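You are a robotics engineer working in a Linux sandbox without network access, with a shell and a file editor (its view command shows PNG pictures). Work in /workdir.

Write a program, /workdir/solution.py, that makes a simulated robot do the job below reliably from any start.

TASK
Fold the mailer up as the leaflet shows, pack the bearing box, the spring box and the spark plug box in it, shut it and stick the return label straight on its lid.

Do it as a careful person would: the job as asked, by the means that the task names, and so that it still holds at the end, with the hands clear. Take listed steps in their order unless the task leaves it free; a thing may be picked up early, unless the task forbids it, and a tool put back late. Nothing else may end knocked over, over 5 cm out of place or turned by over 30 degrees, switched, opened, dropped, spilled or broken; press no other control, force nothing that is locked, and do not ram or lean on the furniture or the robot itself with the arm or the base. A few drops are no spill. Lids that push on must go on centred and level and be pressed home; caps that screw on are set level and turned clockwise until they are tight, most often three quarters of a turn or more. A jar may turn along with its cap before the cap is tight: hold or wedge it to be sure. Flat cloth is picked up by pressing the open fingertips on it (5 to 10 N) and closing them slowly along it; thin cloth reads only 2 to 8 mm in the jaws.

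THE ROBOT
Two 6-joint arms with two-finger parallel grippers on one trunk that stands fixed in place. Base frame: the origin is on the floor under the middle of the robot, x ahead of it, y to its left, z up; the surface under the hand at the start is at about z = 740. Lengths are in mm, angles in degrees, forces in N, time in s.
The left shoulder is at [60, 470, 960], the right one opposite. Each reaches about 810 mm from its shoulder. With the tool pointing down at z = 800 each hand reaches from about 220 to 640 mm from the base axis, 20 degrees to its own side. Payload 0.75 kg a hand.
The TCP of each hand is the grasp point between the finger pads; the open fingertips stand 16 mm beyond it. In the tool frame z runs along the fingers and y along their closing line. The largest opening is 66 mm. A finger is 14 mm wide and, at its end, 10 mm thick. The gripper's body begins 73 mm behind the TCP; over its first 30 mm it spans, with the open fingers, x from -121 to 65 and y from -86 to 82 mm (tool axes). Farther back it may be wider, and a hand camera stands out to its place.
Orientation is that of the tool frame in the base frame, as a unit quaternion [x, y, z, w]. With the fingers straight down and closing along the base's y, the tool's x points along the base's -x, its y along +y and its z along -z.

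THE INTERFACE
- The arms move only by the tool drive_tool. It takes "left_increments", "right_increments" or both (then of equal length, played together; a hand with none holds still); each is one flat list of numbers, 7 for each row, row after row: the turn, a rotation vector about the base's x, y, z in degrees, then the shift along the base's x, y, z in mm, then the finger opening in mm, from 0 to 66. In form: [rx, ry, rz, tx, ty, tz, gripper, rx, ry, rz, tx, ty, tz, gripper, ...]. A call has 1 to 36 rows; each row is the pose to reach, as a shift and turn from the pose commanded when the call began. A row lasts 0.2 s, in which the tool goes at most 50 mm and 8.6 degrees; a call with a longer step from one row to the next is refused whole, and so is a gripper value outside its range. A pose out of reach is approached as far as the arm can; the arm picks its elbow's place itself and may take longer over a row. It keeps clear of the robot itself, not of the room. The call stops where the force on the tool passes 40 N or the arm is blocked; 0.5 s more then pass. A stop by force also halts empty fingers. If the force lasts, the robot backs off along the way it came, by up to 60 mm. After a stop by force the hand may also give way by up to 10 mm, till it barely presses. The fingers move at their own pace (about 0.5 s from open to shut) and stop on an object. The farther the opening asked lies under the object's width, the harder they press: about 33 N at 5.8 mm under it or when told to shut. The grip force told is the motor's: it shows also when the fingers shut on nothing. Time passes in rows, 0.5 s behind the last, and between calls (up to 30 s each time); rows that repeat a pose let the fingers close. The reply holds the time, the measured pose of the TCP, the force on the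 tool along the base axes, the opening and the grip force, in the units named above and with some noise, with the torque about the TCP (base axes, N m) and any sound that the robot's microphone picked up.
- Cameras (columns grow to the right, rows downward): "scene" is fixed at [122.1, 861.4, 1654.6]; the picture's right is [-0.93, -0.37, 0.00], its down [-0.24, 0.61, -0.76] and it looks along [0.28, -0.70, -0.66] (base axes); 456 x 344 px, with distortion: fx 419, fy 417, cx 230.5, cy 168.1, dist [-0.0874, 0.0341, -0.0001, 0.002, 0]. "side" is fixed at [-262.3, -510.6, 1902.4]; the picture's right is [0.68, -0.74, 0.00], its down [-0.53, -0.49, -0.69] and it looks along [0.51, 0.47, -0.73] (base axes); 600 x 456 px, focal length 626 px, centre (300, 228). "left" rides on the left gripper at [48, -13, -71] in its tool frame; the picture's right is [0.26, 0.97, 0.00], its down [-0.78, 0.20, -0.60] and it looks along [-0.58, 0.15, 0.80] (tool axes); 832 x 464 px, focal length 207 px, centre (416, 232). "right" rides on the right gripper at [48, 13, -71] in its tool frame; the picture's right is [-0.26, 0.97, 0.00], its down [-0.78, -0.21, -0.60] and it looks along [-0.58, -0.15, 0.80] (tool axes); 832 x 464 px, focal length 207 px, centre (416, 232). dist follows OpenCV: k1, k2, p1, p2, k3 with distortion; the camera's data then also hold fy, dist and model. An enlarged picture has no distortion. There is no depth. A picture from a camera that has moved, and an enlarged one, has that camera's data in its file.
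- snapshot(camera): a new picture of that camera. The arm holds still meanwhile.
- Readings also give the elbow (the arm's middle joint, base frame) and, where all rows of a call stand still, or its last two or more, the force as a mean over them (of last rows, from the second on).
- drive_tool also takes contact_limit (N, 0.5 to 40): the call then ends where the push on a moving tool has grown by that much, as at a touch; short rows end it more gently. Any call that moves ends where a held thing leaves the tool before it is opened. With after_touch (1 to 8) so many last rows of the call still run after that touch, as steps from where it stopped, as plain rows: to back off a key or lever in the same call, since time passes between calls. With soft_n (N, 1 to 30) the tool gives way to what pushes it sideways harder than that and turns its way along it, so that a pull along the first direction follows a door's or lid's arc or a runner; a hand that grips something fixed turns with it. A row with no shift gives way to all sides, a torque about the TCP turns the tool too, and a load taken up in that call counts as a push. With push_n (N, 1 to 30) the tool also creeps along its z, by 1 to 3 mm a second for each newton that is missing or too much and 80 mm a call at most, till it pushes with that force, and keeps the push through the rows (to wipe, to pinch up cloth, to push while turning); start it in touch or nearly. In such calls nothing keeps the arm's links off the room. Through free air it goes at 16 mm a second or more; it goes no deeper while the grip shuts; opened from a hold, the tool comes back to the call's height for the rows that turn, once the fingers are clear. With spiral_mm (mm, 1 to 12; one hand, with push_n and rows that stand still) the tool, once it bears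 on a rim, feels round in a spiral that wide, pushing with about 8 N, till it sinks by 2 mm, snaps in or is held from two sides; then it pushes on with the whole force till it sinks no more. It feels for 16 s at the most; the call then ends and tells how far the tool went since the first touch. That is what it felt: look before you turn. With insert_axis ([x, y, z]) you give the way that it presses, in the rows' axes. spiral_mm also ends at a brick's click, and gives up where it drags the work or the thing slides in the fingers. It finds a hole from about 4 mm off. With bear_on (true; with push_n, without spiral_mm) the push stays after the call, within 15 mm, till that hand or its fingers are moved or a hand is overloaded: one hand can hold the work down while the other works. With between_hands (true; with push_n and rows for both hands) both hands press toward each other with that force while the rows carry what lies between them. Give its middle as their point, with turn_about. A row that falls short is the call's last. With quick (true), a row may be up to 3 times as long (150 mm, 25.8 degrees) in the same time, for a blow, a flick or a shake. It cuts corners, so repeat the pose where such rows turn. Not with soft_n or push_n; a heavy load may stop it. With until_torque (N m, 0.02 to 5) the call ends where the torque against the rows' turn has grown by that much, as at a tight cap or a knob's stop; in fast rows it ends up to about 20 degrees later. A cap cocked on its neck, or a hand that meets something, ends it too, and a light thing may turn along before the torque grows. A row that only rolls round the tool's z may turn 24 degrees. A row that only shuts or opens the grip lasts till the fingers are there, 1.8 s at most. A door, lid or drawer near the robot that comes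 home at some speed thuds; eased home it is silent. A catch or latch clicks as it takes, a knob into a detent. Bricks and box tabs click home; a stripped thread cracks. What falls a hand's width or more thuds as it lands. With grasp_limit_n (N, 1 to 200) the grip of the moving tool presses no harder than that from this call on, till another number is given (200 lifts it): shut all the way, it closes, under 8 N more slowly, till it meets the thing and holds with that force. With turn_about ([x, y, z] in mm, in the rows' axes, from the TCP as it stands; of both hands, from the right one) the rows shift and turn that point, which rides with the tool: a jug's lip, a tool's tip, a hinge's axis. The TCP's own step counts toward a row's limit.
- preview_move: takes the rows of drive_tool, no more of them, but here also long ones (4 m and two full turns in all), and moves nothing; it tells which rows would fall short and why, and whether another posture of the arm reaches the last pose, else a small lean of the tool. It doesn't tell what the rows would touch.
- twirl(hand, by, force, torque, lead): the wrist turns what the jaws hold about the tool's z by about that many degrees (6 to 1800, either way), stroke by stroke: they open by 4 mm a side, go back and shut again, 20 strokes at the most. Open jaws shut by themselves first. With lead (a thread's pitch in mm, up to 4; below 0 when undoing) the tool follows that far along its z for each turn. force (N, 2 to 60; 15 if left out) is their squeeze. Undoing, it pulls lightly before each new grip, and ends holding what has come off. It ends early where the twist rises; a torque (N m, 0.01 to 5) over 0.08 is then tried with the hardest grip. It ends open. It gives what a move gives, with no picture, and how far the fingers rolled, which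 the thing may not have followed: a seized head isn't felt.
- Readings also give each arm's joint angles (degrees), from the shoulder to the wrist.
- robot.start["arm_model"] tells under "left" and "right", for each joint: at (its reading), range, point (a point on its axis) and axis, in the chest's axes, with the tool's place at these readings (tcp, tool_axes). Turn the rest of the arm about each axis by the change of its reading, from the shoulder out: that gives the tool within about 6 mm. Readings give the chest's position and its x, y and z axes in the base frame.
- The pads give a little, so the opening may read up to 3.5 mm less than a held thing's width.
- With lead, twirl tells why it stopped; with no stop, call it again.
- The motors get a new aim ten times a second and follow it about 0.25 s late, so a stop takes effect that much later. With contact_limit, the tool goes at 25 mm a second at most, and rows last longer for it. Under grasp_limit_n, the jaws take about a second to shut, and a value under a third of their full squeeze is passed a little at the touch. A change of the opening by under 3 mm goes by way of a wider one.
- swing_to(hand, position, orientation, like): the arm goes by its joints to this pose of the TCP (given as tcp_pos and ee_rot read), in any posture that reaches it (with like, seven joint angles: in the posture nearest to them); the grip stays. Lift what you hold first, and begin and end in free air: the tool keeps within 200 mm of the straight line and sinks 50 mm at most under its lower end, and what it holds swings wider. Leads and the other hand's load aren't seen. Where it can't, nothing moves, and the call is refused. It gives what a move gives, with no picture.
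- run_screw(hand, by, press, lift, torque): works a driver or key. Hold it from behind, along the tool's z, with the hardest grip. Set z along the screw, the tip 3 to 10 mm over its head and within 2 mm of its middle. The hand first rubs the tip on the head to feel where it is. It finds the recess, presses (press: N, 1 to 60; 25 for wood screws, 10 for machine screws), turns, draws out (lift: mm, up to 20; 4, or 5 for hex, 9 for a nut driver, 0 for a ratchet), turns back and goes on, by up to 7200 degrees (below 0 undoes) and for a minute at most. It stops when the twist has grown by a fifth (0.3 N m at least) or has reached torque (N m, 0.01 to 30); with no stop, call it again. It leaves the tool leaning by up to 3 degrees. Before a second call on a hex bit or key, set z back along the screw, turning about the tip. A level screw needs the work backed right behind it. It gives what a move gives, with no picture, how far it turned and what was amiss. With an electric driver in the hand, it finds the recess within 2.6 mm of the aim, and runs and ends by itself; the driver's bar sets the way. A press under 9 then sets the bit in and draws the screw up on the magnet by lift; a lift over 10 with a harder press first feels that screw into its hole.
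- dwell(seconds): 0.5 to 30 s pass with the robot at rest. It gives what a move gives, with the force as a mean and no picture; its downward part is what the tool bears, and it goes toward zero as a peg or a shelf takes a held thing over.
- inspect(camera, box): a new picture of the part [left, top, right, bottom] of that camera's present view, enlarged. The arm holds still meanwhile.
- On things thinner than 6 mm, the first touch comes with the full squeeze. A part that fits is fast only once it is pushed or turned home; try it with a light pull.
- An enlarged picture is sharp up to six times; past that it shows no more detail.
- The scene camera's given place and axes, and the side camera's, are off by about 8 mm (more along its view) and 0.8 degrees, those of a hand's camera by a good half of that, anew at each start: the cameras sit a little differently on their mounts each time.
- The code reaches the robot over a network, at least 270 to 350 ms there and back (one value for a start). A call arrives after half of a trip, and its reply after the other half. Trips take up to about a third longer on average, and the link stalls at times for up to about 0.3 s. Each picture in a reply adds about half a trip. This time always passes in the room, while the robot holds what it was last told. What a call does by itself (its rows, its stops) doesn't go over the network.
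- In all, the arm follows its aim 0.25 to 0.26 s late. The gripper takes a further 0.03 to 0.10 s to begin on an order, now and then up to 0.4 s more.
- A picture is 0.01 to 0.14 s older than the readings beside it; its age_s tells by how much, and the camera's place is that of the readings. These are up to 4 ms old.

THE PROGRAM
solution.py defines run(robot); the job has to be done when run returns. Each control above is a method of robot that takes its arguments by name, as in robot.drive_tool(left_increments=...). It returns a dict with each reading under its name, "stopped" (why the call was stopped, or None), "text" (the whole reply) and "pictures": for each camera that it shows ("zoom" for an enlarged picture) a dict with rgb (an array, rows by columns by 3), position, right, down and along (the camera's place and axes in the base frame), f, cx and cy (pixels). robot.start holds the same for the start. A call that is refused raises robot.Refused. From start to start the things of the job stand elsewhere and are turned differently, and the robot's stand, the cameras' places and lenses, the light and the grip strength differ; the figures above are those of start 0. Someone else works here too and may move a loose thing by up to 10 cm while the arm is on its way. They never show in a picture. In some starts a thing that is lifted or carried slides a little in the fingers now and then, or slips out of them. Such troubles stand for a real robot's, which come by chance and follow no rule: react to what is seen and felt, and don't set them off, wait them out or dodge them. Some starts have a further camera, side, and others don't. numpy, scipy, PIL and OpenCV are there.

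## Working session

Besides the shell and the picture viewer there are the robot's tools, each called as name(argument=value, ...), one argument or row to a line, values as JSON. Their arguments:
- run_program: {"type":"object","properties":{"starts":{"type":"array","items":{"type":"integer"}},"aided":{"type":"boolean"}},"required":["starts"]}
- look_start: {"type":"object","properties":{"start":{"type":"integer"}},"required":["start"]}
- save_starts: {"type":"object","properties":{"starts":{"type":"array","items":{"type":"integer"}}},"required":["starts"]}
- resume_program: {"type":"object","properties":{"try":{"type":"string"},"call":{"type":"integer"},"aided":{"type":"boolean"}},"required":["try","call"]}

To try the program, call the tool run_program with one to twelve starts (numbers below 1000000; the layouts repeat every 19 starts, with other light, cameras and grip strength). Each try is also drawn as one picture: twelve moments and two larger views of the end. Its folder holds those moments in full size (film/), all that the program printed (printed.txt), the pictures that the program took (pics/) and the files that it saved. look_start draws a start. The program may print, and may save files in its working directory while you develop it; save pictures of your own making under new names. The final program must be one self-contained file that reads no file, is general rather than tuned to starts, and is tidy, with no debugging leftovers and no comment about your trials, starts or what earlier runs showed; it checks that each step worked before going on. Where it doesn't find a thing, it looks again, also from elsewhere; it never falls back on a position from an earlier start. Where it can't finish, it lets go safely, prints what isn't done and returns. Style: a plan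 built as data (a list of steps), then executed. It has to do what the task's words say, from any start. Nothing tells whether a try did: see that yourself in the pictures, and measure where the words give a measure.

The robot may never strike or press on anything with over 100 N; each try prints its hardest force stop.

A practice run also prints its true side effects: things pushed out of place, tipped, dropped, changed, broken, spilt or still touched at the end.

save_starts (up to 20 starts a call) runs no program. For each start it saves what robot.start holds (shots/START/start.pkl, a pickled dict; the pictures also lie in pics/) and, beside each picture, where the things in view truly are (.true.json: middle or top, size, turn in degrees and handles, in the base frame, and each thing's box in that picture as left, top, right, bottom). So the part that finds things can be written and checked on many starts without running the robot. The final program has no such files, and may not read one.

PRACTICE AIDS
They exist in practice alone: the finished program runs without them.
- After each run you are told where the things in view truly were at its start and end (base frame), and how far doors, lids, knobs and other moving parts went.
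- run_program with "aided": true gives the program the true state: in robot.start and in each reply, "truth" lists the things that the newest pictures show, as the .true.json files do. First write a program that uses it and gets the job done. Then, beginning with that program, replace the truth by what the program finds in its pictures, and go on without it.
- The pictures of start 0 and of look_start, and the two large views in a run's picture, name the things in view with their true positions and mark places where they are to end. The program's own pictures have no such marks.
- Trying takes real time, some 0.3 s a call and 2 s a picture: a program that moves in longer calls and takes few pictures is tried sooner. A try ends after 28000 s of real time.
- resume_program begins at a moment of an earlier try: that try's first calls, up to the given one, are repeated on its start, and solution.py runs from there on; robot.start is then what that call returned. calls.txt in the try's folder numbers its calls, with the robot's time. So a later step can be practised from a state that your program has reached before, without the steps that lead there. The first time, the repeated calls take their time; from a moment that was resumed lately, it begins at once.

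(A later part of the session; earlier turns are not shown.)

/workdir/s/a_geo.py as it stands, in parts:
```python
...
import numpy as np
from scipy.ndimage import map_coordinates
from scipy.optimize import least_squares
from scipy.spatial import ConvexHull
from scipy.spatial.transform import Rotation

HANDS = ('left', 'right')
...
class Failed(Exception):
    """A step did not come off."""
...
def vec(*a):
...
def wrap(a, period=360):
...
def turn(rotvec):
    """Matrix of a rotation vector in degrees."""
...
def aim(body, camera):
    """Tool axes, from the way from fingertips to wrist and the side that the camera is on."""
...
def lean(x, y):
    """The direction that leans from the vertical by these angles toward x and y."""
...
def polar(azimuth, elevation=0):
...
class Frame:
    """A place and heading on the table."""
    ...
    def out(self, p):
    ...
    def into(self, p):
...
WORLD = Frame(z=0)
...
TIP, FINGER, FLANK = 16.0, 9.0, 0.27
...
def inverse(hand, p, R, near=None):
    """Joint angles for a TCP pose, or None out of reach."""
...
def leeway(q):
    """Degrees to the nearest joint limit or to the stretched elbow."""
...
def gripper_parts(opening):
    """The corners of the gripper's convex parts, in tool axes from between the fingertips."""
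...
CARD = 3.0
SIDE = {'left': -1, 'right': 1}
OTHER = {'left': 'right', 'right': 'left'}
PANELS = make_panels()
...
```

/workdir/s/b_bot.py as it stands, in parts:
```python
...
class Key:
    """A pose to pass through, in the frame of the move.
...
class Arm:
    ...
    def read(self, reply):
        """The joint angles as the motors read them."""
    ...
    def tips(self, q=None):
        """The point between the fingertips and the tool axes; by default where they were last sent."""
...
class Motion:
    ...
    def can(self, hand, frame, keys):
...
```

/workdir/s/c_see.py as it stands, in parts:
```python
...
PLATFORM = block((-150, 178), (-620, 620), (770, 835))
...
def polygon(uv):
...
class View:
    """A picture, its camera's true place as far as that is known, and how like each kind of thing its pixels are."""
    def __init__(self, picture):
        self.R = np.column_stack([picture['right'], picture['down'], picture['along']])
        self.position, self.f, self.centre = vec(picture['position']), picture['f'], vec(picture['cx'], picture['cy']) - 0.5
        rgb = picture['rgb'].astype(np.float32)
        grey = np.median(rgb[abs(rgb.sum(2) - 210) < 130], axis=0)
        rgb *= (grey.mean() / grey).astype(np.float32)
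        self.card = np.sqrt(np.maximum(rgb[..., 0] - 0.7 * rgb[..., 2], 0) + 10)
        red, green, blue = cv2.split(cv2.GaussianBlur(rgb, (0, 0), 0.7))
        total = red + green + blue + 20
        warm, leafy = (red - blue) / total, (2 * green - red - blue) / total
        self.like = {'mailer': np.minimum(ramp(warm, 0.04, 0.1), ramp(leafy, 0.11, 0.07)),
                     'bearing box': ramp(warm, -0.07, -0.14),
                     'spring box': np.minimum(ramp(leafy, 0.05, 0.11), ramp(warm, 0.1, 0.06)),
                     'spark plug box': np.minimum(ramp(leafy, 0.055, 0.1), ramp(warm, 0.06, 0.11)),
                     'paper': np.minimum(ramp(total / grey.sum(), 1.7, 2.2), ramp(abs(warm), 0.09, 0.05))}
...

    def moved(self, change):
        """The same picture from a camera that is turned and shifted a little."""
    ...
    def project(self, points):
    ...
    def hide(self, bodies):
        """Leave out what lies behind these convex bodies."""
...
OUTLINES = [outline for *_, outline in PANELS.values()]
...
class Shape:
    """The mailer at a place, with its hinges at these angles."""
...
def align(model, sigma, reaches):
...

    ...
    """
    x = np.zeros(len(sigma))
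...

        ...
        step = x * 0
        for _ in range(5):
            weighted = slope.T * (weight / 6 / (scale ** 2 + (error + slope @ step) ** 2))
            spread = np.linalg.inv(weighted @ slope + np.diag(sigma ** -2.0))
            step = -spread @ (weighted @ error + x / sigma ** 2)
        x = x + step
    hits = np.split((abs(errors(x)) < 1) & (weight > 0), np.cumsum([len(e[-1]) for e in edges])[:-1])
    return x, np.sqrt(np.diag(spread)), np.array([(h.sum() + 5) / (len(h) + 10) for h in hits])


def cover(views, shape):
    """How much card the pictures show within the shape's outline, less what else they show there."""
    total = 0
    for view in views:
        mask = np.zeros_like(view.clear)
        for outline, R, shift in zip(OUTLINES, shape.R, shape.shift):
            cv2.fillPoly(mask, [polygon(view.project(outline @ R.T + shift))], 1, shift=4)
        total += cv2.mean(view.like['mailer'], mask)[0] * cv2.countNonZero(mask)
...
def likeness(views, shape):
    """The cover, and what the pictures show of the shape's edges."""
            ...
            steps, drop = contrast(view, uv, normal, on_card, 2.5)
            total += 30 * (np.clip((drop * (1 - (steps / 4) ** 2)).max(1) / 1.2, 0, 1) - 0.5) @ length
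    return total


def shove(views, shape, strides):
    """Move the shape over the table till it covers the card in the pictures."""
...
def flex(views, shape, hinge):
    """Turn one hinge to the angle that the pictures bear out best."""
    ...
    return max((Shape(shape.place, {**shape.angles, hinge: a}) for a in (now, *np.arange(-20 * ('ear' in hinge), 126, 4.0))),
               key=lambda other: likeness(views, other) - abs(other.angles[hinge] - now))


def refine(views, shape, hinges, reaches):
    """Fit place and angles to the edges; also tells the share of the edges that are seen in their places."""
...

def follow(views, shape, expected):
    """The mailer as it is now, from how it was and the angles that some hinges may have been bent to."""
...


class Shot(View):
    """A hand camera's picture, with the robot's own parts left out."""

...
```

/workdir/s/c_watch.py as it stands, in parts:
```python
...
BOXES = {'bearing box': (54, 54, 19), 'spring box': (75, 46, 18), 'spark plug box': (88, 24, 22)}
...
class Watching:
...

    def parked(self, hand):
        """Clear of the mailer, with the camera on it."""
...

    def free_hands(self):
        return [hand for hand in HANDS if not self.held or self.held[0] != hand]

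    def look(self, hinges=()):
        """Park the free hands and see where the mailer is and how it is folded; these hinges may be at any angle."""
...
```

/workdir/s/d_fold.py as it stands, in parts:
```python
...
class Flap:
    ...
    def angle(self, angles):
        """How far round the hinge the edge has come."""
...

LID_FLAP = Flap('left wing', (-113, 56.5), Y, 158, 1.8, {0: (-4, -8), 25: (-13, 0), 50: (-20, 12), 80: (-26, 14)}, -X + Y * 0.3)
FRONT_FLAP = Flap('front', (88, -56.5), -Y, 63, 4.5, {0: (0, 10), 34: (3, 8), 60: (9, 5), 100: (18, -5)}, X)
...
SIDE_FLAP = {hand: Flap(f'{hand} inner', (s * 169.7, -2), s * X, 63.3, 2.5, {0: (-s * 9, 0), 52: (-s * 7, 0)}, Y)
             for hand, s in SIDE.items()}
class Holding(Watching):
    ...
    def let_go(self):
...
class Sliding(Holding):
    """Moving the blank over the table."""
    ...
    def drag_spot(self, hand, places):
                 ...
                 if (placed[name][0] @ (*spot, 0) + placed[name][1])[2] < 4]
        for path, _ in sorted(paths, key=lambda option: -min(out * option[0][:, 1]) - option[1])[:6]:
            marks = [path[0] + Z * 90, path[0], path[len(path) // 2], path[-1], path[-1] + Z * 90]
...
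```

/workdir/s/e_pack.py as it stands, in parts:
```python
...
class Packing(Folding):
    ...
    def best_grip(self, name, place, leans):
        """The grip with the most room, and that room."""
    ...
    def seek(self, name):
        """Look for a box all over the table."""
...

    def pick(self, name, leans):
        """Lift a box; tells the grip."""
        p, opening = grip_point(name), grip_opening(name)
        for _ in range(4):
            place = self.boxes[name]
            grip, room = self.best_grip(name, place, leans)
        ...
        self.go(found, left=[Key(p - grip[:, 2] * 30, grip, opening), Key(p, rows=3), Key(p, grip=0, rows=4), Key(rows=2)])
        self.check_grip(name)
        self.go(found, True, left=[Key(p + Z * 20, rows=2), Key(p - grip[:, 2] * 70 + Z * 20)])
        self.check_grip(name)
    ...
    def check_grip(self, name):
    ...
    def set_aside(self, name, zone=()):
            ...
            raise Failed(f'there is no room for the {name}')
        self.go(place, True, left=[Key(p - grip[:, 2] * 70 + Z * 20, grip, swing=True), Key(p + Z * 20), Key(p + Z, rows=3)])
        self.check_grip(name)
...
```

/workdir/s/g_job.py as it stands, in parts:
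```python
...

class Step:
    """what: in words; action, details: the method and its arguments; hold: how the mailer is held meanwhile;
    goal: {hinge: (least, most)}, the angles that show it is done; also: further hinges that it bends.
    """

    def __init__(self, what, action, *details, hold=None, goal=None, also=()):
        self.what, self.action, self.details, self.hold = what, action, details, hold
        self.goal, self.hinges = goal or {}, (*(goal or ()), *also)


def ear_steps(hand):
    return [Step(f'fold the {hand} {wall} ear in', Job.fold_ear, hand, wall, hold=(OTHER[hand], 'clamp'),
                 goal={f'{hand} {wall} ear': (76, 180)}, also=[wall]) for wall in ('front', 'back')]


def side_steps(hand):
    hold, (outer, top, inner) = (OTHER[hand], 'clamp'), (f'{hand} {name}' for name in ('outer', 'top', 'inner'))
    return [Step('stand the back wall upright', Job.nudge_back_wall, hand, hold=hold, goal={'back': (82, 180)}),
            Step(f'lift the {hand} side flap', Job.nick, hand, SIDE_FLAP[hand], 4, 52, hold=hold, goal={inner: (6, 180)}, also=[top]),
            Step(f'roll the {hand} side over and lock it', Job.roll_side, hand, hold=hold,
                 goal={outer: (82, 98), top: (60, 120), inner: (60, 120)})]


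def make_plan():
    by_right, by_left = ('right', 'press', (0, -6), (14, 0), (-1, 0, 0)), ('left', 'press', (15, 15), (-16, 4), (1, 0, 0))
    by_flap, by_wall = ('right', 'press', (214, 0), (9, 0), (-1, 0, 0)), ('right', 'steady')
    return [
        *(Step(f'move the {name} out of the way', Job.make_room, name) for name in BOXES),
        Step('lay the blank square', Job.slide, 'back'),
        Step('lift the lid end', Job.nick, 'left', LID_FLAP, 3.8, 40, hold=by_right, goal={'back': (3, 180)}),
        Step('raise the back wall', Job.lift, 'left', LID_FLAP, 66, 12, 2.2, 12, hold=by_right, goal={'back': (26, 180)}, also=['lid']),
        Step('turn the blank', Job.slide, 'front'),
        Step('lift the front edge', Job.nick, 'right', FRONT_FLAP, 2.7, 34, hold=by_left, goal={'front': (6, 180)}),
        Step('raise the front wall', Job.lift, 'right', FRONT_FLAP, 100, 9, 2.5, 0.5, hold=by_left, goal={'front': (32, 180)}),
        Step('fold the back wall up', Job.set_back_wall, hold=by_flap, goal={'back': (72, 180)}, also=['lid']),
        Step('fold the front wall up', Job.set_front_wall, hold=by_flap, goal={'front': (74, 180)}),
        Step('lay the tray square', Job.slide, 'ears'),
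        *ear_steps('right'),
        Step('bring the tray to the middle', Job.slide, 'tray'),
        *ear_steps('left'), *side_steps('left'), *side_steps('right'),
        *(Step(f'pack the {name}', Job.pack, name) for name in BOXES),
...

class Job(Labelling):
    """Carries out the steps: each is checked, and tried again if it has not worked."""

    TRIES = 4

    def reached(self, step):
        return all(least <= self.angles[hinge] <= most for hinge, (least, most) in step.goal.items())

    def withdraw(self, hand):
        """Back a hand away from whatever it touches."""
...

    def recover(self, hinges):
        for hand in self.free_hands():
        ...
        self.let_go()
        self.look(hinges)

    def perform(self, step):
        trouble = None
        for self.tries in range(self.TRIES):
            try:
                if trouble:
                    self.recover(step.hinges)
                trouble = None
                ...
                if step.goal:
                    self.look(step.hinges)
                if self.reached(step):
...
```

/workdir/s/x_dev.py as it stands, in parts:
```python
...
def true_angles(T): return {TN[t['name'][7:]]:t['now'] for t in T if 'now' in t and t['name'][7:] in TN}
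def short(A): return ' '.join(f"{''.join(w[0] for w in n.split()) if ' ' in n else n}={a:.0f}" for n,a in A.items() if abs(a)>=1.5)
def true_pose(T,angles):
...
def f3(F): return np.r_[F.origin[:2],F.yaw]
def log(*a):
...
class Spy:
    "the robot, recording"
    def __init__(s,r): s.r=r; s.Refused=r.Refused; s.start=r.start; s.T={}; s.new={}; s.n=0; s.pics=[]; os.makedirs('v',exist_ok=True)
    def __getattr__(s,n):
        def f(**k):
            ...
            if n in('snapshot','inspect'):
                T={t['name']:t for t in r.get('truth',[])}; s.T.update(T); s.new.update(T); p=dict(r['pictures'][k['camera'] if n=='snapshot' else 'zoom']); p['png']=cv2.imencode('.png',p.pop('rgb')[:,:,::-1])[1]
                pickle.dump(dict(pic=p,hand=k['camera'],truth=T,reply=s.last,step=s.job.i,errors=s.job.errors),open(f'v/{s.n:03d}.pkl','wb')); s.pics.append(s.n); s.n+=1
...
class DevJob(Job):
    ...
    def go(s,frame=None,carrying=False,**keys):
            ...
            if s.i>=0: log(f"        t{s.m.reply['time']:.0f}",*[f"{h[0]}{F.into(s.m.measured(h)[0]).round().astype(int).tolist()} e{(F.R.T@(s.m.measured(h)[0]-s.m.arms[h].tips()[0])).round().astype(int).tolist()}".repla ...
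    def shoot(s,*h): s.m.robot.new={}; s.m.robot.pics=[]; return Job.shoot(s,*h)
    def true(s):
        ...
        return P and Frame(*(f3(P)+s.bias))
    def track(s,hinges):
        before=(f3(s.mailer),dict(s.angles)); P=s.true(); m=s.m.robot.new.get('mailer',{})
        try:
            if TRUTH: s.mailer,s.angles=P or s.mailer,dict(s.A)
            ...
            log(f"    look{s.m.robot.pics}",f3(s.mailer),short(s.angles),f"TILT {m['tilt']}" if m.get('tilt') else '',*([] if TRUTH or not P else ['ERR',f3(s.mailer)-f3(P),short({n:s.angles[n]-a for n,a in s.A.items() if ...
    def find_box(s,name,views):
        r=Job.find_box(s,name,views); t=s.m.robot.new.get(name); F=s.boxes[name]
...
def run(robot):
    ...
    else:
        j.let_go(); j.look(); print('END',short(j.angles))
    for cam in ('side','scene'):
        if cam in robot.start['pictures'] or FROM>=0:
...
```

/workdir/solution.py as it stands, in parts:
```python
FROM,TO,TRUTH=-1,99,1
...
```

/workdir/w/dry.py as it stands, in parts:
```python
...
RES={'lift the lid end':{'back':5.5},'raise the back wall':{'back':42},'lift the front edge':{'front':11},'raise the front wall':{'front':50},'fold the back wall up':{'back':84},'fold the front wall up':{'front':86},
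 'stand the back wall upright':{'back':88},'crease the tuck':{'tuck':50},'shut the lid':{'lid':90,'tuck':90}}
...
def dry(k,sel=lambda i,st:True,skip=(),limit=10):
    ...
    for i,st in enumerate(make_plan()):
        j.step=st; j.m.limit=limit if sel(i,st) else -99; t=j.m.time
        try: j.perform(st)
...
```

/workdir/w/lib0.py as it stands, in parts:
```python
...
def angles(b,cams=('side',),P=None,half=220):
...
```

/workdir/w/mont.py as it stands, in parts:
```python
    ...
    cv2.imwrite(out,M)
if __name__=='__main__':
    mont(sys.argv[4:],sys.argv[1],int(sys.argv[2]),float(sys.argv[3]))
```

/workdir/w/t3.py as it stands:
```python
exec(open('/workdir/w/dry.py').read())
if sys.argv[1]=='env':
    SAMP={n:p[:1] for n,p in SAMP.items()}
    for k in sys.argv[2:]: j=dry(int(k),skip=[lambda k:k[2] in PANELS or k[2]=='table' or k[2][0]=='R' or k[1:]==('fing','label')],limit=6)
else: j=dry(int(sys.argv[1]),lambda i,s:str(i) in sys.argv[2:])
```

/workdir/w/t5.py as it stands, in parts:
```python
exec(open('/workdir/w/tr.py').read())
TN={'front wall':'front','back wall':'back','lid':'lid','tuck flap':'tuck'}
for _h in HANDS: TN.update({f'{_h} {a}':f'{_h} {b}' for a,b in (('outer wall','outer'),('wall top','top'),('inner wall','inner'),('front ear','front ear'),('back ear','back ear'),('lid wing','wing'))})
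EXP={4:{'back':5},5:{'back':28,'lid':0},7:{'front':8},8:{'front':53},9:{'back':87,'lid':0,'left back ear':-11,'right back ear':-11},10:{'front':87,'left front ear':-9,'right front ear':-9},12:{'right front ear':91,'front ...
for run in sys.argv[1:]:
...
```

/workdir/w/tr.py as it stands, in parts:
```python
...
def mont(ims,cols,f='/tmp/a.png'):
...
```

View /tmp/a.png

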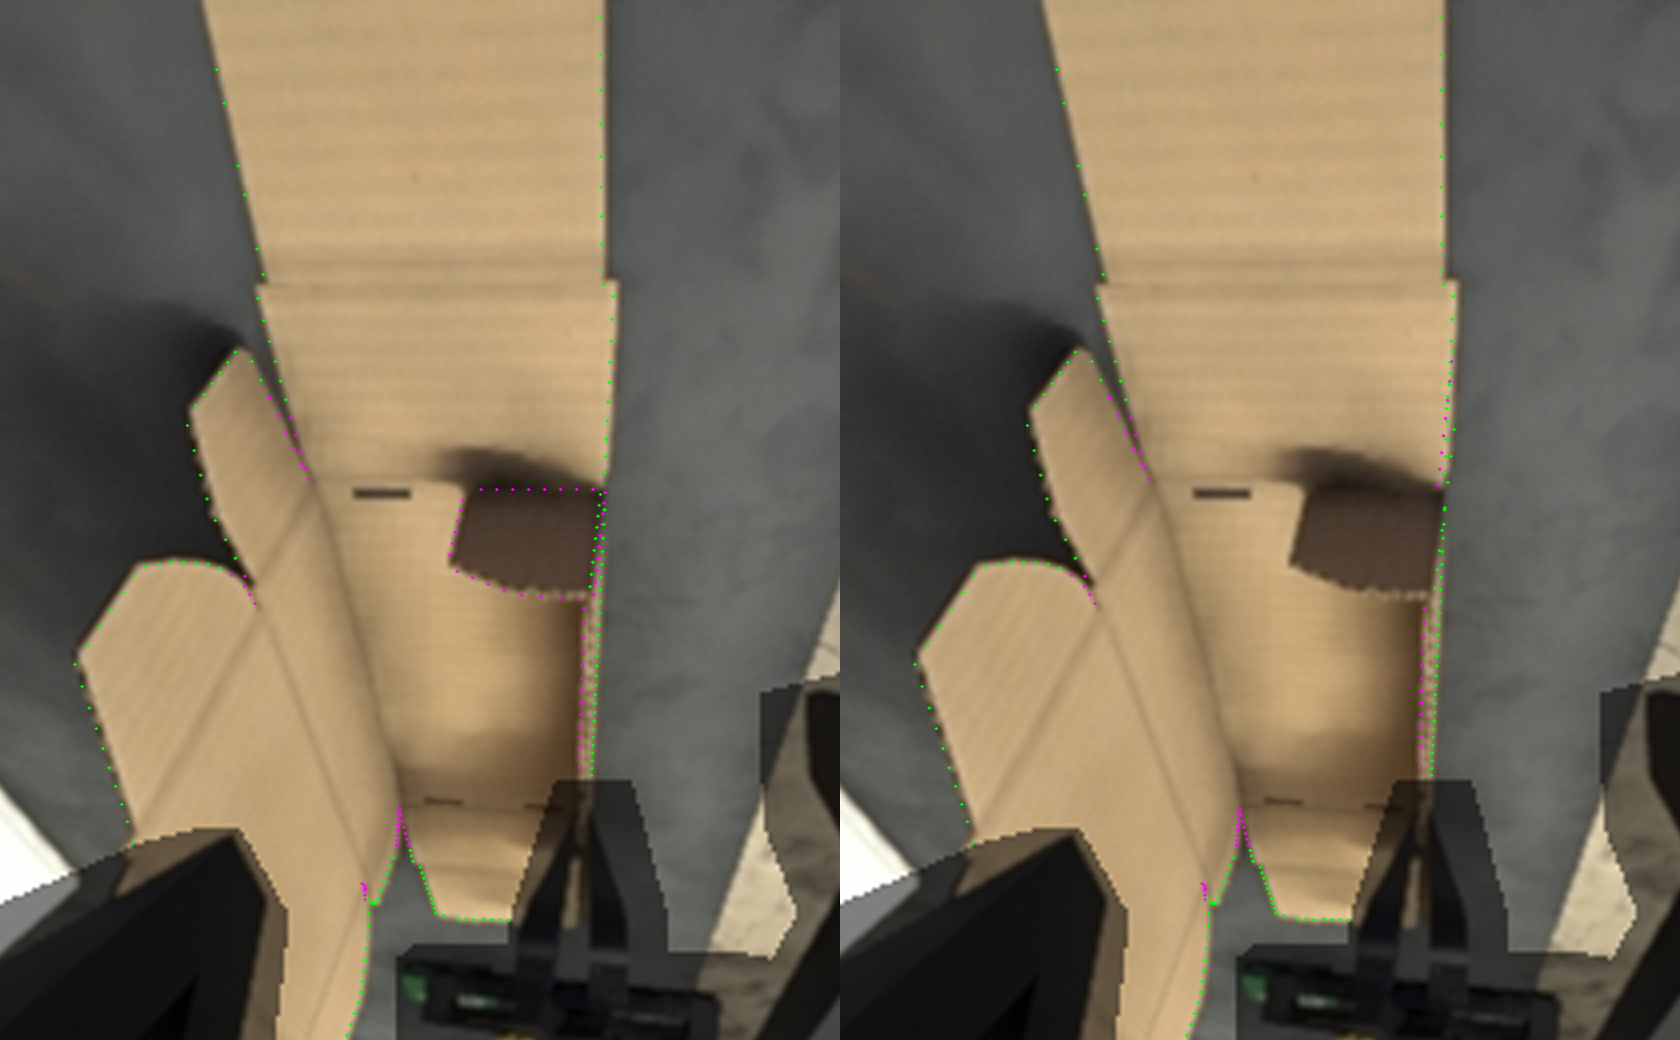

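```bash
cd /workdir; python3 - <<'E'
p='/workdir/s/c_see.py'; s=open(p).read()
s=s.replace('''            total += 30 * (np.clip((drop * (1 - (steps / 4) ** 2)).max(1) / 1.2, 0, 1) - 0.5) @ length
''','''            crowd = np.maximum(np.exp(-cdist(uv, uv, 'sqeuclidean') / 18) @ length / 1.25, 1)
            total += 30 * (np.clip((drop * (1 - (steps / 4) ** 2)).max(1) / 1.2, 0, 1) - 0.5) @ (length / crowd)
''')
open(p,'w').write(s)
p='/workdir/s/a_geo.py'; s=open(p).read()
s=s.replace("from scipy.ndimage import map_coordinates\n","").replace("from scipy.spatial import ConvexHull\n","from scipy.spatial import ConvexHull\nfrom scipy.spatial.distance import cdist\n")
open(p,'w').write(s)
E
grep -c map_coordinates s/*.py | tr '\n' ' '
OMP_NUM_THREADS=1 python3 w/t5.py 063_start0 > /tmp/o1 & OMP_NUM_THREADS=1 python3 w/t5.py 063_start2 > /tmp/o2; wait; paste /tmp/o1 /tmp/o2 | expand -t 70 | tail -9
cat > w/t6.py <<'E'
exec(open('/workdir/w/tr.py').read())
def fake(hand,p,R,M,other=None):
    p=M.out(p); R=M.R@R; o=-SIDE[hand]; tcp=p-R[:,2]*TIP
    C=R@np.array([[.26*o,.97,0],[-.78,.2*o,-.6],[-.58,.15*o,.8]]).T
    v=View(dict(rgb=np.full((464,832,3),70,np.uint8),right=C[:,0],down=C[:,1],along=C[:,2],position=tcp+R@(48,-13*o,-71),f=207,cx=416,cy=232))
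    v.hide([p+b@R.T for b in gripper_parts(66)[:2]]+[PLATFORM]); v.q=inverse(hand,tcp,R); return v
def paint(v,S):
    im=np.full((464,832,3),70,np.uint8)
    for i in sorted(range(len(PANELS)),key=lambda i:-np.linalg.norm(OUTLINES[i].mean(0)@S.R[i].T+S.shift[i]-v.position)*(1+(i==0))):
        uv=polygon(v.project(OUTLINES[i]@S.R[i].T+S.shift[i])); cv2.fillPoly(im,[uv],(90,150,200),shift=4); cv2.polylines(im,[uv],True,(0,0,0),1,shift=4)
    im[v.clear==0]//=3; cv2.putText(im,f'{leeway(v.q):.0f} {np.degrees(v.q).round() if v.q is not None else 0}',(160,320),0,.5,(0,255,255)); return im[:330,150:700]
if __name__=='__main__':
  Z0=dict.fromkeys(list(PANELS)[1:],0.)
  st=[(Frame(355,50,-69),{'back':28,'front':8}),(Frame(370,20,-92),{'back':85,'front':90,'right front ear':90,'right inner':11,'right top':5}),(Frame(370,20,-92),{n:90 for n in Z0}|{'lid':0,'tuck':50,'left wing':0})]
  ims=[]
  for hand in HANDS[::-1]:
    s=SIDE[hand]
    for p,l,c in eval(sys.argv[1]):
      for M,A in st:
        sq=turn(Z*(-90-M.yaw)); ims.append(paint(fake(hand,sq@(vec(p)*(s,1,1)),sq@aim(lean(s*l[0],l[1]),polar(c)*(s,1,1)),M),Shape(M,Z0|A)))
  mont(ims,3)
E
python3 w/t6.py "[((170,-150,255),(14,-22),-65),((200,-130,300),(22,-24),-40)]"
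```

```text
s/a_geo.py:0 s/b_bot.py:0 s/c_see.py:0 s/c_watch.py:0 s/d_fold.py:0 s/e_pack.py:0 s/f_label.py:0 s/g_job.py:0 s/x_dev.py:0 s/x_dry.py:0 9 [44] hit 0.95 [-0.5  0.1 -0.1] front=2                              9 [48] hit 0.90 [-0.9  0.2 -0.4] front=3
9 [45] hit 0.93 [-0.6  0.6 -0. ] front=2                              9 [49] hit 0.95 [-1.1  0.7 -0.3] lw=-2 front=3
10 [46] hit 0.86 [-1.2  0.9  0. ]                                     10 [50] hit 0.88 [-0.8  0.6 -0.2] lw=-2
11 [47, 48] hit 0.84 [-0.5 -0.   0. ]                                 11 [51, 52] hit 0.86 [-0.3 -0.3 -0.2] lw=-2 lid=-2
11 [49, 50] hit 0.87 [-2.  -0.1 -0.5]                                 11 [53, 54] hit 0.86 [-0.4  0.1 -0.3] lw=-2
11 [51, 52] hit 0.84 [-0.8 -0.9  0.1] lfe=2                           11 [55, 56] hit 0.86 [-0.4 -0.9 -0.1] lw=-2
12 [53] hit 0.85 [-0.6 -1.5  0.1] lfe=2 rfe=4                         12 [57] hit 0.86 [-0.  -2.4 -0.1] back=2 lw=-2
12 [54] hit 0.91 [-0.8 -1.4 -0. ] front=-4 lfe=2 rfe=-5               12 [58] hit 0.88 [-0.2 -2.4 -0.1] back=2 lw=-2 rfe=2
13 [55] hit 0.90 [-0.9 -1.4  0.1] front=-4 lfe=2                      13 [59] hit 0.89 [ 0.3 -1.3 -0. ] front=-2 back=2
```

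View /tmp/a.png

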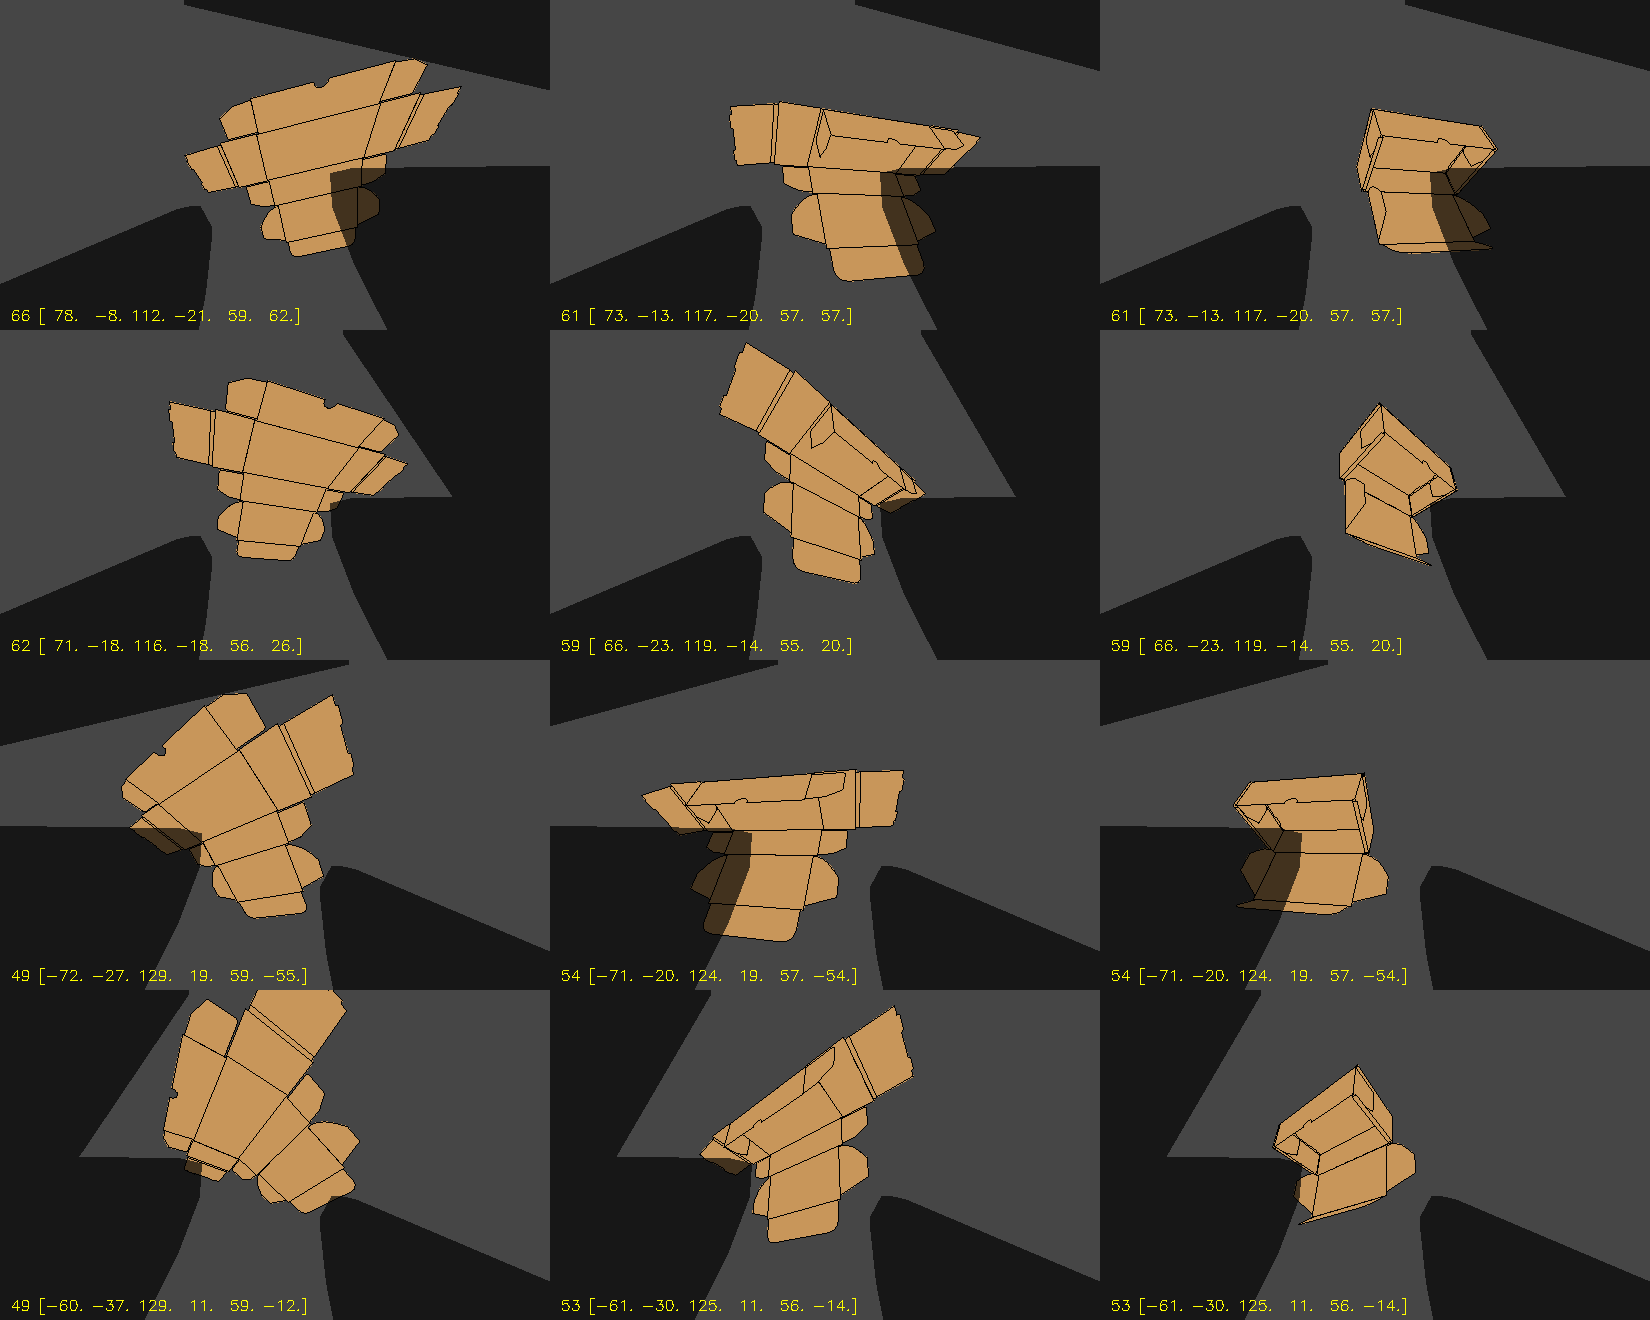

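```bash
cd /workdir; python3 - <<'E'
def sub(p,*pairs):
    p='/workdir/s/'+p; s=open(p).read()
    for a,b in zip(pairs[::2],pairs[1::2]):
        if isinstance(a,tuple):
            i=s.index(a[0]); j=s.index(a[1],i) if a[1] else len(s); s=s[:i]+b+s[j:]
        else:
            assert a in s,a; s=s.replace(a,b)
    open(p,'w').write(s)
import inspect
open('/workdir/w/ed.py','w').write('''def sub(p,*pairs):
    p='/workdir/s/'+p; s=open(p).read()
    for a,b in zip(pairs[::2],pairs[1::2]):
        if isinstance(a,tuple):
            i=s.index(a[0]); j=s.index(a[1],i) if a[1] else len(s); s=s[:i]+b+s[j:]
        else:
            assert a in s,a; s=s.replace(a,b)
    open(p,'w').write(s)
''')
sub('c_see.py',
"np.sqrt(np.maximum(rgb[..., 0] - 0.7 * rgb[..., 2], 0) + 10)","np.sqrt(np.maximum(rgb[..., 0] - 0.7 * np.maximum(rgb[..., 2], 2 * rgb[..., 2] - 160), 0) + 10)",
"likeness(views, other) - abs(other.angles[hinge] - now)","likeness(views, other) - 2 * abs(other.angles[hinge] - now)",
("def follow(","class Shot"),'''def follow(views, shape, bends, doubtful):
    """The mailer as it is now, from how it was and how it may have been bent. Doubtful hinges may be at any angle."""
    fits = []
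    for guess in ({}, bends)[:1 + bool(bends)]:
        fit = refine(views, shove(views, Shape(shape.place, {**shape.angles, **guess}), (20, 6)), bends, (10, 7, 5, 3))[0]
        for hinge in doubtful:
            fit = flex(views, fit, hinge)
        fits.append(refine(views, fit, bends, (5, 3, 2, 2)))
    return max(fits, key=lambda fit: likeness(views, fit[0]))


''')
sub('c_watch.py',
("    def parked(","    def free_hands"),'''    def parked(self, hand, aslant=False):
        """Clear of the mailer, with the camera on it from the side or from a front corner."""
        s, square = SIDE[hand], turn(Z * (-90 - self.mailer.yaw))
        p, tilt, camera = ((195, -130, 275), (23, -25), -40) if aslant else ((215, -55, 245), (24, -8), 11)
        return Key(square @ (vec(p) * (s, 1, 1)), square @ aim(lean(*tilt) * (s, 1, 1), polar(camera) * (s, 1, 1)), 66, swing=True)

''',
("    def look(",None),'''    def look(self, bends=None, doubtful=()):
        """Park the free hands and see where the mailer is and how it is folded; see `follow`."""
        hands, self.views = self.free_hands(), []
        for aslant in (False, True):
            self.go(**{hand: [self.parked(hand, aslant)] for hand in hands})
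            self.views += self.shoot(*hands)
            if (aslant or not bends) and self.track(bends or {}, doubtful):
                self.fresh = True
                return
        raise Failed('the mailer is not clearly seen')

    def track(self, bends, doubtful):
        shape, seen = follow(self.views, Shape(self.mailer, self.angles), bends, doubtful)
        if seen > 0.55:
            self.mailer, self.angles = shape.place, shape.angles
        return seen > 0.55
''')
sub('e_pack.py',
("        for _ in range(4):\n            place = self.boxes[name]","        self.check_grip(name)"),'''        for _ in range(5):
            place = self.boxes[name]
            grip, room = self.best_grip(name, place, leans)
            if room < 2:
                raise Failed(f'the {name} is out of reach')
            self.go(place, left=[Key(p - grip[:, 2] * 100, grip, 66, swing=True)])
            place = self.sight(name, place, 15)
            if place:
                self.go(place, left=[Key(p - grip[:, 2] * 30 + Z * 5, grip)])
                place = self.sight(name, place, 6)
            if place:
                break
        else:
            raise Failed(f'the {name} is not clearly seen')
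        self.go(place, left=[Key(p - grip[:, 2] * 25, grip, opening, rows=2), Key(p, rows=3), Key(p, grip=0, rows=4), Key(rows=2)])
''',
"self.go(found, True,","self.go(place, True,",
"    def pick(self",'''    def sight(self, name, place, slack):
        """Where the box is, if the left hand sees it near this place; else the hand draws back and it is sought."""
        try:
            seen = self.find_box(name, self.shoot('left'))
        except Failed:
            seen = 0
        shift = place.into(self.boxes[name].origin)[:2]
        spin = wrap(self.boxes[name].yaw - place.yaw, 90 if name == 'bearing box' else 180)
        if seen > 0.5 and np.linalg.norm(shift) < slack and abs(spin) < slack:
            return place.moved(*shift, spin)
        self.go(WORLD, left=[Key(self.m.arms['left'].tips()[0] - self.m.arms['left'].tips()[1][:, 2] * 50)])
        if seen <= 0.5:
            self.seek(name)
        return None

    def pick(self''')
sub('g_job.py',
("class Step:","class Job"),'''class Step:
    """what: in words; action, details: the method and its arguments; hold: how the mailer is held meanwhile;
    bends: the angles that it should leave hinges at; least: the angles that show it is done; tries: how often to try.
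    """

    def __init__(self, what, action, *details, hold=None, bends=None, least=None, tries=4):
        self.what, self.action, self.details, self.hold = what, action, details, hold
        self.bends, self.least, self.tries = bends or {}, least or {}, tries


def ear_steps(hand):
    hold, front, back = (OTHER[hand], 'clamp'), f'{hand} front ear', f'{hand} back ear'
    return [Step(f'fold the {front} in', Job.fold_ear, hand, 'front', hold=hold, bends={front: 91}, least={front: 76}),
            Step(f'fold the {back} in', Job.fold_ear, hand, 'back', hold=hold, bends={back: 93, front: 84, 'back': 75},
                 least={back: 76})]


def side_steps(hand):
    hold, (outer, top, inner) = (OTHER[hand], 'clamp'), (f'{hand} {name}' for name in ('outer', 'top', 'inner'))
    locked = dict.fromkeys([outer, top, inner, f'{hand} front ear', f'{hand} back ear'], 90)
    return [Step('stand the back wall upright', Job.nudge_back_wall, hand, hold=hold, bends={'back': 87}, least={'back': 82}),
            Step(f'lift the {hand} side flap', Job.nick, hand, SIDE_FLAP[hand], 4, 52, hold=hold,
                 bends={top: 5, inner: 11}, least={inner: 4}),
            Step(f'roll the {hand} side over and lock it', Job.roll_side, hand, hold=hold, bends=locked,
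                 least={outer: 82, top: 60, inner: 60})]


def make_plan():
    by_right, by_left = ('right', 'press', (0, -6), (14, 0), (-1, 0, 0)), ('left', 'press', (15, 15), (-16, 4), (1, 0, 0))
    by_flap, by_wall = ('right', 'press', (214, 0), (9, 0), (-1, 0, 0)), ('right', 'steady')
    return [
        *(Step(f'move the {name} out of the way', Job.make_room, name) for name in BOXES),
        Step('lay the blank square', Job.slide, 'back', tries=10),
        Step('lift the lid end', Job.nick, 'left', LID_FLAP, 3.8, 40, hold=by_right, bends={'back': 5}, least={'back': 3}),
        Step('raise the back wall', Job.lift, 'left', LID_FLAP, 70, 12, 2.2, 12, hold=by_right,
             bends={'back': 30, 'lid': 0}, least={'back': 24}),
        Step('turn the blank', Job.slide, 'front', tries=6),
        Step('lift the front edge', Job.nick, 'right', FRONT_FLAP, 2.7, 36, hold=by_left, bends={'front': 9}, least={'front': 5}),
        Step('raise the front wall', Job.lift, 'right', FRONT_FLAP, 100, 9, 2.5, 0.5, hold=by_left,
             bends={'front': 53}, least={'front': 32}),
        Step('fold the back wall up', Job.set_back_wall, hold=by_flap,
             bends={'back': 87, 'lid': 0, 'left back ear': -12, 'right back ear': -12}, least={'back': 72}),
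        Step('fold the front wall up', Job.set_front_wall, hold=by_flap,
             bends={'front': 87, 'left front ear': -9, 'right front ear': -9}, least={'front': 74}),
        Step('lay the tray square', Job.slide, 'ears', tries=8),
        *ear_steps('right'),
        Step('bring the tray to the middle', Job.slide, 'tray', tries=6),
        *ear_steps('left'), *side_steps('left'), *side_steps('right'),
        *(Step(f'pack the {name}', Job.pack, name) for name in BOXES),
        Step('fold the right wing in', Job.fold_wing, 'right', hold=('left', 'clamp', 32, 12),
             bends={'right wing': 92, 'lid': 2}, least={'right wing': 78}),
        Step('fold the left wing in', Job.fold_wing, 'left', hold=('right', 'clamp', 28, 8),
             bends={'left wing': 92, 'lid': 2}, least={'left wing': 78}),
        Step('crease the tuck', Job.crease_tuck, hold=by_wall, bends={'tuck': 50, 'lid': 3}, least={'tuck': 32}),
        Step('shut the lid', Job.shut, hold=by_wall, bends={'lid': 92, 'tuck': 90}, least={'lid': 84}),
        Step('stick the label on', Job.stick_label, tries=1),
        Step('press the label down', Job.press_label),
    ]


''',
("    TRIES = 4","    def withdraw"),'''    def reached(self, step):
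        return all(self.angles[hinge] >= least for hinge, least in step.least.items())

''',
"def recover(self, hinges)","def recover(self, step)","self.look(hinges)","self.look(step.bends, step.bends)",
"range(self.TRIES)","range(step.tries)","self.recover(step.hinges)","self.recover(step)","step.goal","step.least","self.look(step.hinges)","self.look(step.bends, step.least)")
sub('x_dev.py',
("    def shoot(s","    def find_box"),'''    def look(s,*a): s.m.robot.pics=[]; return Job.look(s,*a)
    def shoot(s,*h): s.m.robot.new={}; return Job.shoot(s,*h)
    def true(s):
        T={}
        for n in s.m.robot.pics[-4:]: T.update(s.m.robot.all[n])
        s.A=true_angles(T.values()); P=true_pose(T,{**s.angles,**s.A})
        if P and s.bias is None: s.bias=f3(s.mailer)-f3(P); s.bias[2]=wrap(s.bias[2])
        return P and Frame(*(f3(P)+s.bias))
    def track(s,bends,doubtful):
        before=(f3(s.mailer),dict(s.angles)); ok=Job.track(s,bends,doubtful); P=s.true(); m=s.m.robot.new.get('mailer',{})
        with open('looks.pkl','ab') as f: pickle.dump(dict(step=s.i,pics=s.m.robot.pics,bends=bends,doubtful=list(doubtful),before=before,pose=P and f3(P),angles=dict(s.A),got=(f3(s.mailer),dict(s.angles)),held=s.held,tilt=m.get('tilt')),f)
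        e=f3(s.mailer)-f3(P or s.mailer); e[2]=wrap(e[2]); E={n:s.angles[n]-a for n,a in s.A.items()}; bad={n:d for n,d in E.items() if abs(d)>10}
        log(f"    look{s.m.robot.pics}",'' if ok else 'UNSEEN',f3(s.mailer),short(s.angles),f"TILT {m['tilt']}" if m.get('tilt') else '','ERR',e,short({n:d for n,d in E.items() if abs(d)>3}))
        if P and (bad or not ok or abs(e).max()>4):
            print('TRACK',s.i,s.m.robot.pics,ok,e,short(bad))
            if TRUTH: s.mailer=P; s.angles={**s.angles,**bends,**s.A}; return True
        return ok
''',
"s.pics=[]; os","s.pics=[]; s.all={}; os","s.new.update(T);","s.new.update(T); s.all[s.n]=T;",
"    else:\n        j.let_go(); j.look();","    else:\n        j.let_go(); j.look({'lid':90});")
sub('../w/dry.py',"    def track(s,hinges):\n        if hinges: s.angles.update(RES[s.step.what])\n        s.live={}","    def track(s,b,d):\n        s.angles.update(b); s.live={}; return True\n    def sight(s,n,p,k): s.first=False; return p",
"        j.step=st;","        st.tries=1; j.step=st;")
E
grep -n "flex\b" s/*.py | cut -c1-120; time python3 w/t3.py 0 $(seq 0 31) | cut -c1-260
```

```text
s/c_see.py:280:def flex(views, shape, hinge):
s/c_see.py:303:            fit = flex(views, fit, hinge)
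s/e_pack.py:144:            flex = 0 if gap else 6 * cosd(a) * min(a / 15, 1)
s/e_pack.py:145:            return self.bear(wing, {**self.angles, 'lid': self.angles['lid'] + flex, wing: a}, (s * 132,
0 4 lift the lid end | l.fing/lwing=-2#20@12 l.fing/lid=8#20@12 l.fing/tuck=9#20@18
0 5 raise the back wall | l.fing/lwing=-5#24@2 l.fing/lid=4#24@4 l.fing/tuck=5#25@6 r.rail/lid=5#24@14
0 7 lift the front edge | r.fing/front=-2#33@8 r.fing/rfront ear=3#33@8 r.rail/platform=10#32@21
0 8 raise the front wall | r.fing/front=-2#37@2 r.fing/rfront ear=1#37@2 r.rail/platform=10#36@19
0 9 fold the back wall up | l.fing/lwing=-7#46@16 l.fing/lid=-1#46@24 l.fing/back=0#46@28 l.fing/tuck=4#46@4 l.fing/lback ear=9#46@30
0 10 fold the front wall up | l.fing/front=-2#51@23 l.rail/tuck=9#53@4 l.fing/tuck=9#53@8
0 11 lay the tray square | l.rail/lwing=-17#57@42 l.fing/lback ear=2#57@44 l.fing/lwing=8#57@55
0 12 fold the right front ear in | l.fing/front=-5#59@44 r.fing/rfront ear=-0#61@24 r.fing/front=1#61@43
0 13 fold the right back ear in | l.fing/front=-5#65@0 r.fing/rback ear=-0#65@28 r.rail/rwing=3#65@50 r.fing/rfront ear=4#66@0 r.cube/router=8#65@50 r.cube/rtop=8#65@50 r.cube/rinner=9#66@0
0 14 bring the tray to the middle | l.fing/front=-5#69@0
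0 15 fold the left front ear in | r.fing/front=-5#71@44 l.fing/lfront ear=-0#73@20 l.fing/front=1#73@40
0 16 fold the left back ear in | r.fing/front=-5#77@0 l.fing/lback ear=-1#77@34 l.rail/table=2#77@28 l.rail/lwing=3#77@51 l.fing/lfront ear=9#78@2
0 17 stand the back wall upright | r.fing/front=-5#81@0 l.fing/lwing=-0#81@30
0 18 lift the left side flap | r.fing/front=-5#85@0 l.fing/linner=-2#85@8
0 19 roll the left side over and lock it | l.fing/linner=-10#91@6 l.fing/lfront ear=-9#91@12 l.fing/louter=-9#91@12 l.fing/ltop=-9#91@12 r.fing/front=-5#88@0 l.fing/lback ear=-1#91@8
0 21 lift the right side flap | l.fing/front=-5#100@18 r.fing/front=-5#95@0 r.fing/rinner=-2#100@8 l.fing/ltop=9#97@38 l.fing/linner=9#97@38
0 22 roll the right side over and lock it | r.fing/rinner=-10#106@12 r.fing/rfront ear=-9#106@12 r.fing/router=-9#106@12 r.fing/rtop=-9#106@12 l.fing/front=-5#103@0 r.fing/rback ear=-1#106@8 l.fing/ltop=9#103@0
0 23 pack the bearing box | l.fing/front=-5#110@0 l.fing/ltop=5#118@4 l.fing/linner=5#118@4 l.fing/lfront ear=9#118@4
0 24 pack the spring box | l.fing/rtop=4#127@4 l.fing/rinner=4#127@4 l.fing/rfront ear=8#127@4
0 25 pack the spark plug box | l.fing/bearing=-1#136@2 l.fing/spring=0#136@2
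0 26 fold the right wing in | l.fing/front=-5#139@50 r.fing/rwing=-0#141@38
0 27 fold the left wing in | l.fing/front=-5#145@0 r.fing/front=-5#147@56 l.fing/lwing=-0#149@20
0 28 crease the tuck | l.fing/tuck=-10#157@28 l.cube/tuck=-8#157@24 r.fing/front=-5#153@0 r.fing/router=1#155@39 r.fing/rtop=1#155@39 r.fing/rinner=5#155@39 l.fing/lid=5#157@36
0 29 shut the lid | l.fing/lid=-5#163@0 l.fing/tuck=-5#162@0 r.fing/router=1#162@4 r.fing/rtop=1#162@4 r.fing/rwing=4#163@10 r.fing/lid=4#163@10 l.fing/front=5#163@0
0 30 stick the label on | r.fing/label=-11#171@8 l.fing/lid=-2#177@0 r.fing/lid=1#176@0 r.fing/router=1#167@0 r.fing/rtop=1#167@0 r.fing/tuck=2#176@0 r.fing/feeder=2#171@10
0 31 press the label down | l.fing/lid=-2#179@84
0 time 1201 drags 2 staged 2 [[355, 50], [355, 50], [370, 20], [370, 20]]
real	0m44.080s
user	0m42.262s
sys	0m0.225s
```

```bash
cd /workdir; python3 - <<'E'
exec(open('w/ed.py').read())
sub('c_see.py',"def flex(","def swivel(","fit = flex(","fit = swivel(")
sub('g_job.py',"LID_FLAP, 70,","LID_FLAP, 68,")
sub('d_fold.py',
("        for path, _ in sorted(paths","        return None"),'''        slabs = [np.vstack([outline - Z * CARD / 2, outline + Z * CARD / 2]) @ R.T + t for outline, (R, t) in zip(OUTLINES, placed.values())]
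        standing = [slab for slab in slabs if slab[:, 2].max() > 12]
        for path, _ in sorted(paths, key=lambda option: -min(out * option[0][:, 1]) - option[1])[:6]:
            marks = [(path[i] + Z * z, places[i]) for i, z in ((0, 90), (0, 0), (len(path) // 2, 0), (-1, 0), (-1, 90))]
            for tilt, camera in (((0, 25), -X), ((0, 25), X), ((-22, 0), -out * Y), ((-18, 0), out * Y),
                                 ((14, 20), -X), ((-6, 3), -X)):
                R = aim(lean(tilt[0], out * tilt[1]), camera)
                if (all(self.room(hand, p, R, 0, map(place.out, standing)) > 6 for p, place in marks)
                        and self.m.can(hand, WORLD, [Key(marks[0][0], R, swing=True), *(Key(p) for p, _ in marks)])):
                    return path, R
''')
E
cat > /tmp/q.py <<'E'
exec(open('/workdir/w/dry.py').read())
_d=Sliding.drag_spot
def ds(s,h,places):
    r=_d(s,h,places); print('   ',h,r and (places[0].into(r[0][0]).round(),(-r[1][:,2]).round(2),r[1][:,0].round(1))); return r
Sliding.drag_spot=ds
mp=make_plan; make_plan=lambda:mp()[:15]
j=dry(int(sys.argv[1]),lambda i,s:i in(3,6,11,14))
E
python3 /tmp/q.py 0 > /tmp/o1 & python3 /tmp/q.py 8 >/tmp/o2; wait; cat /tmp/o1 /tmp/o2
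```

```text
    left (array([-203.,    0.,    6.]), array([0. , 0.4, 0.9]), array([-1.,  0.,  0.]))
    right (array([203.,  -0.,   6.]), array([ 0. , -0.4,  0.9]), array([-1., -0.,  0.]))
    left (array([-203.,   -0.,    6.]), array([0. , 0.4, 0.9]), array([-1.,  0.,  0.]))
    right (array([203.,  -0.,   6.]), array([ 0. , -0.4,  0.9]), array([-1., -0.,  0.]))
0 11 lay the tray square | l.rail/lwing=-17#57@42 l.fing/lback ear=2#57@44 l.fing/lwing=8#57@55
0 14 bring the tray to the middle | l.fing/front=-5#69@0
0 time 485 drags 2 staged 2 [[355, 50], [355, 50], [370, 20], [370, 20]]
    left (array([-203.,    0.,    6.]), array([0. , 0.4, 0.9]), array([-1.,  0.,  0.]))
    right (array([203.,  -0.,   6.]), array([-0.4,  0. ,  0.9]), array([0., 1., 0.]))
    left (array([-203.,   -0.,    6.]), array([0. , 0.4, 0.9]), array([-1.,  0.,  0.]))
    right (array([203.,   0.,   6.]), array([-0.4,  0. ,  0.9]), array([0., 1., 0.]))
8 11 lay the tray square | l.rail/lwing=4#50@34 r.fing/rfront ear=6#50@44 r.cube/rfront ear=7#50@44
    left (array([-203.,    0.,    6.]), array([0. , 0.4, 0.9]), array([-1.,  0.,  0.]))
    right (array([203.,  -0.,   6.]), array([ 0. , -0.4,  0.9]), array([-1., -0.,  0.]))
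8 14 bring the tray to the middle | l.fing/front=-5#62@0
8 time 480 drags 3 staged 1 [[355, 50], [355, 50], [370, 55], [370, 25]]
```

```bash
cd /workdir; python3 w/mk.py -1 99 1
```

```text
(no output)
```

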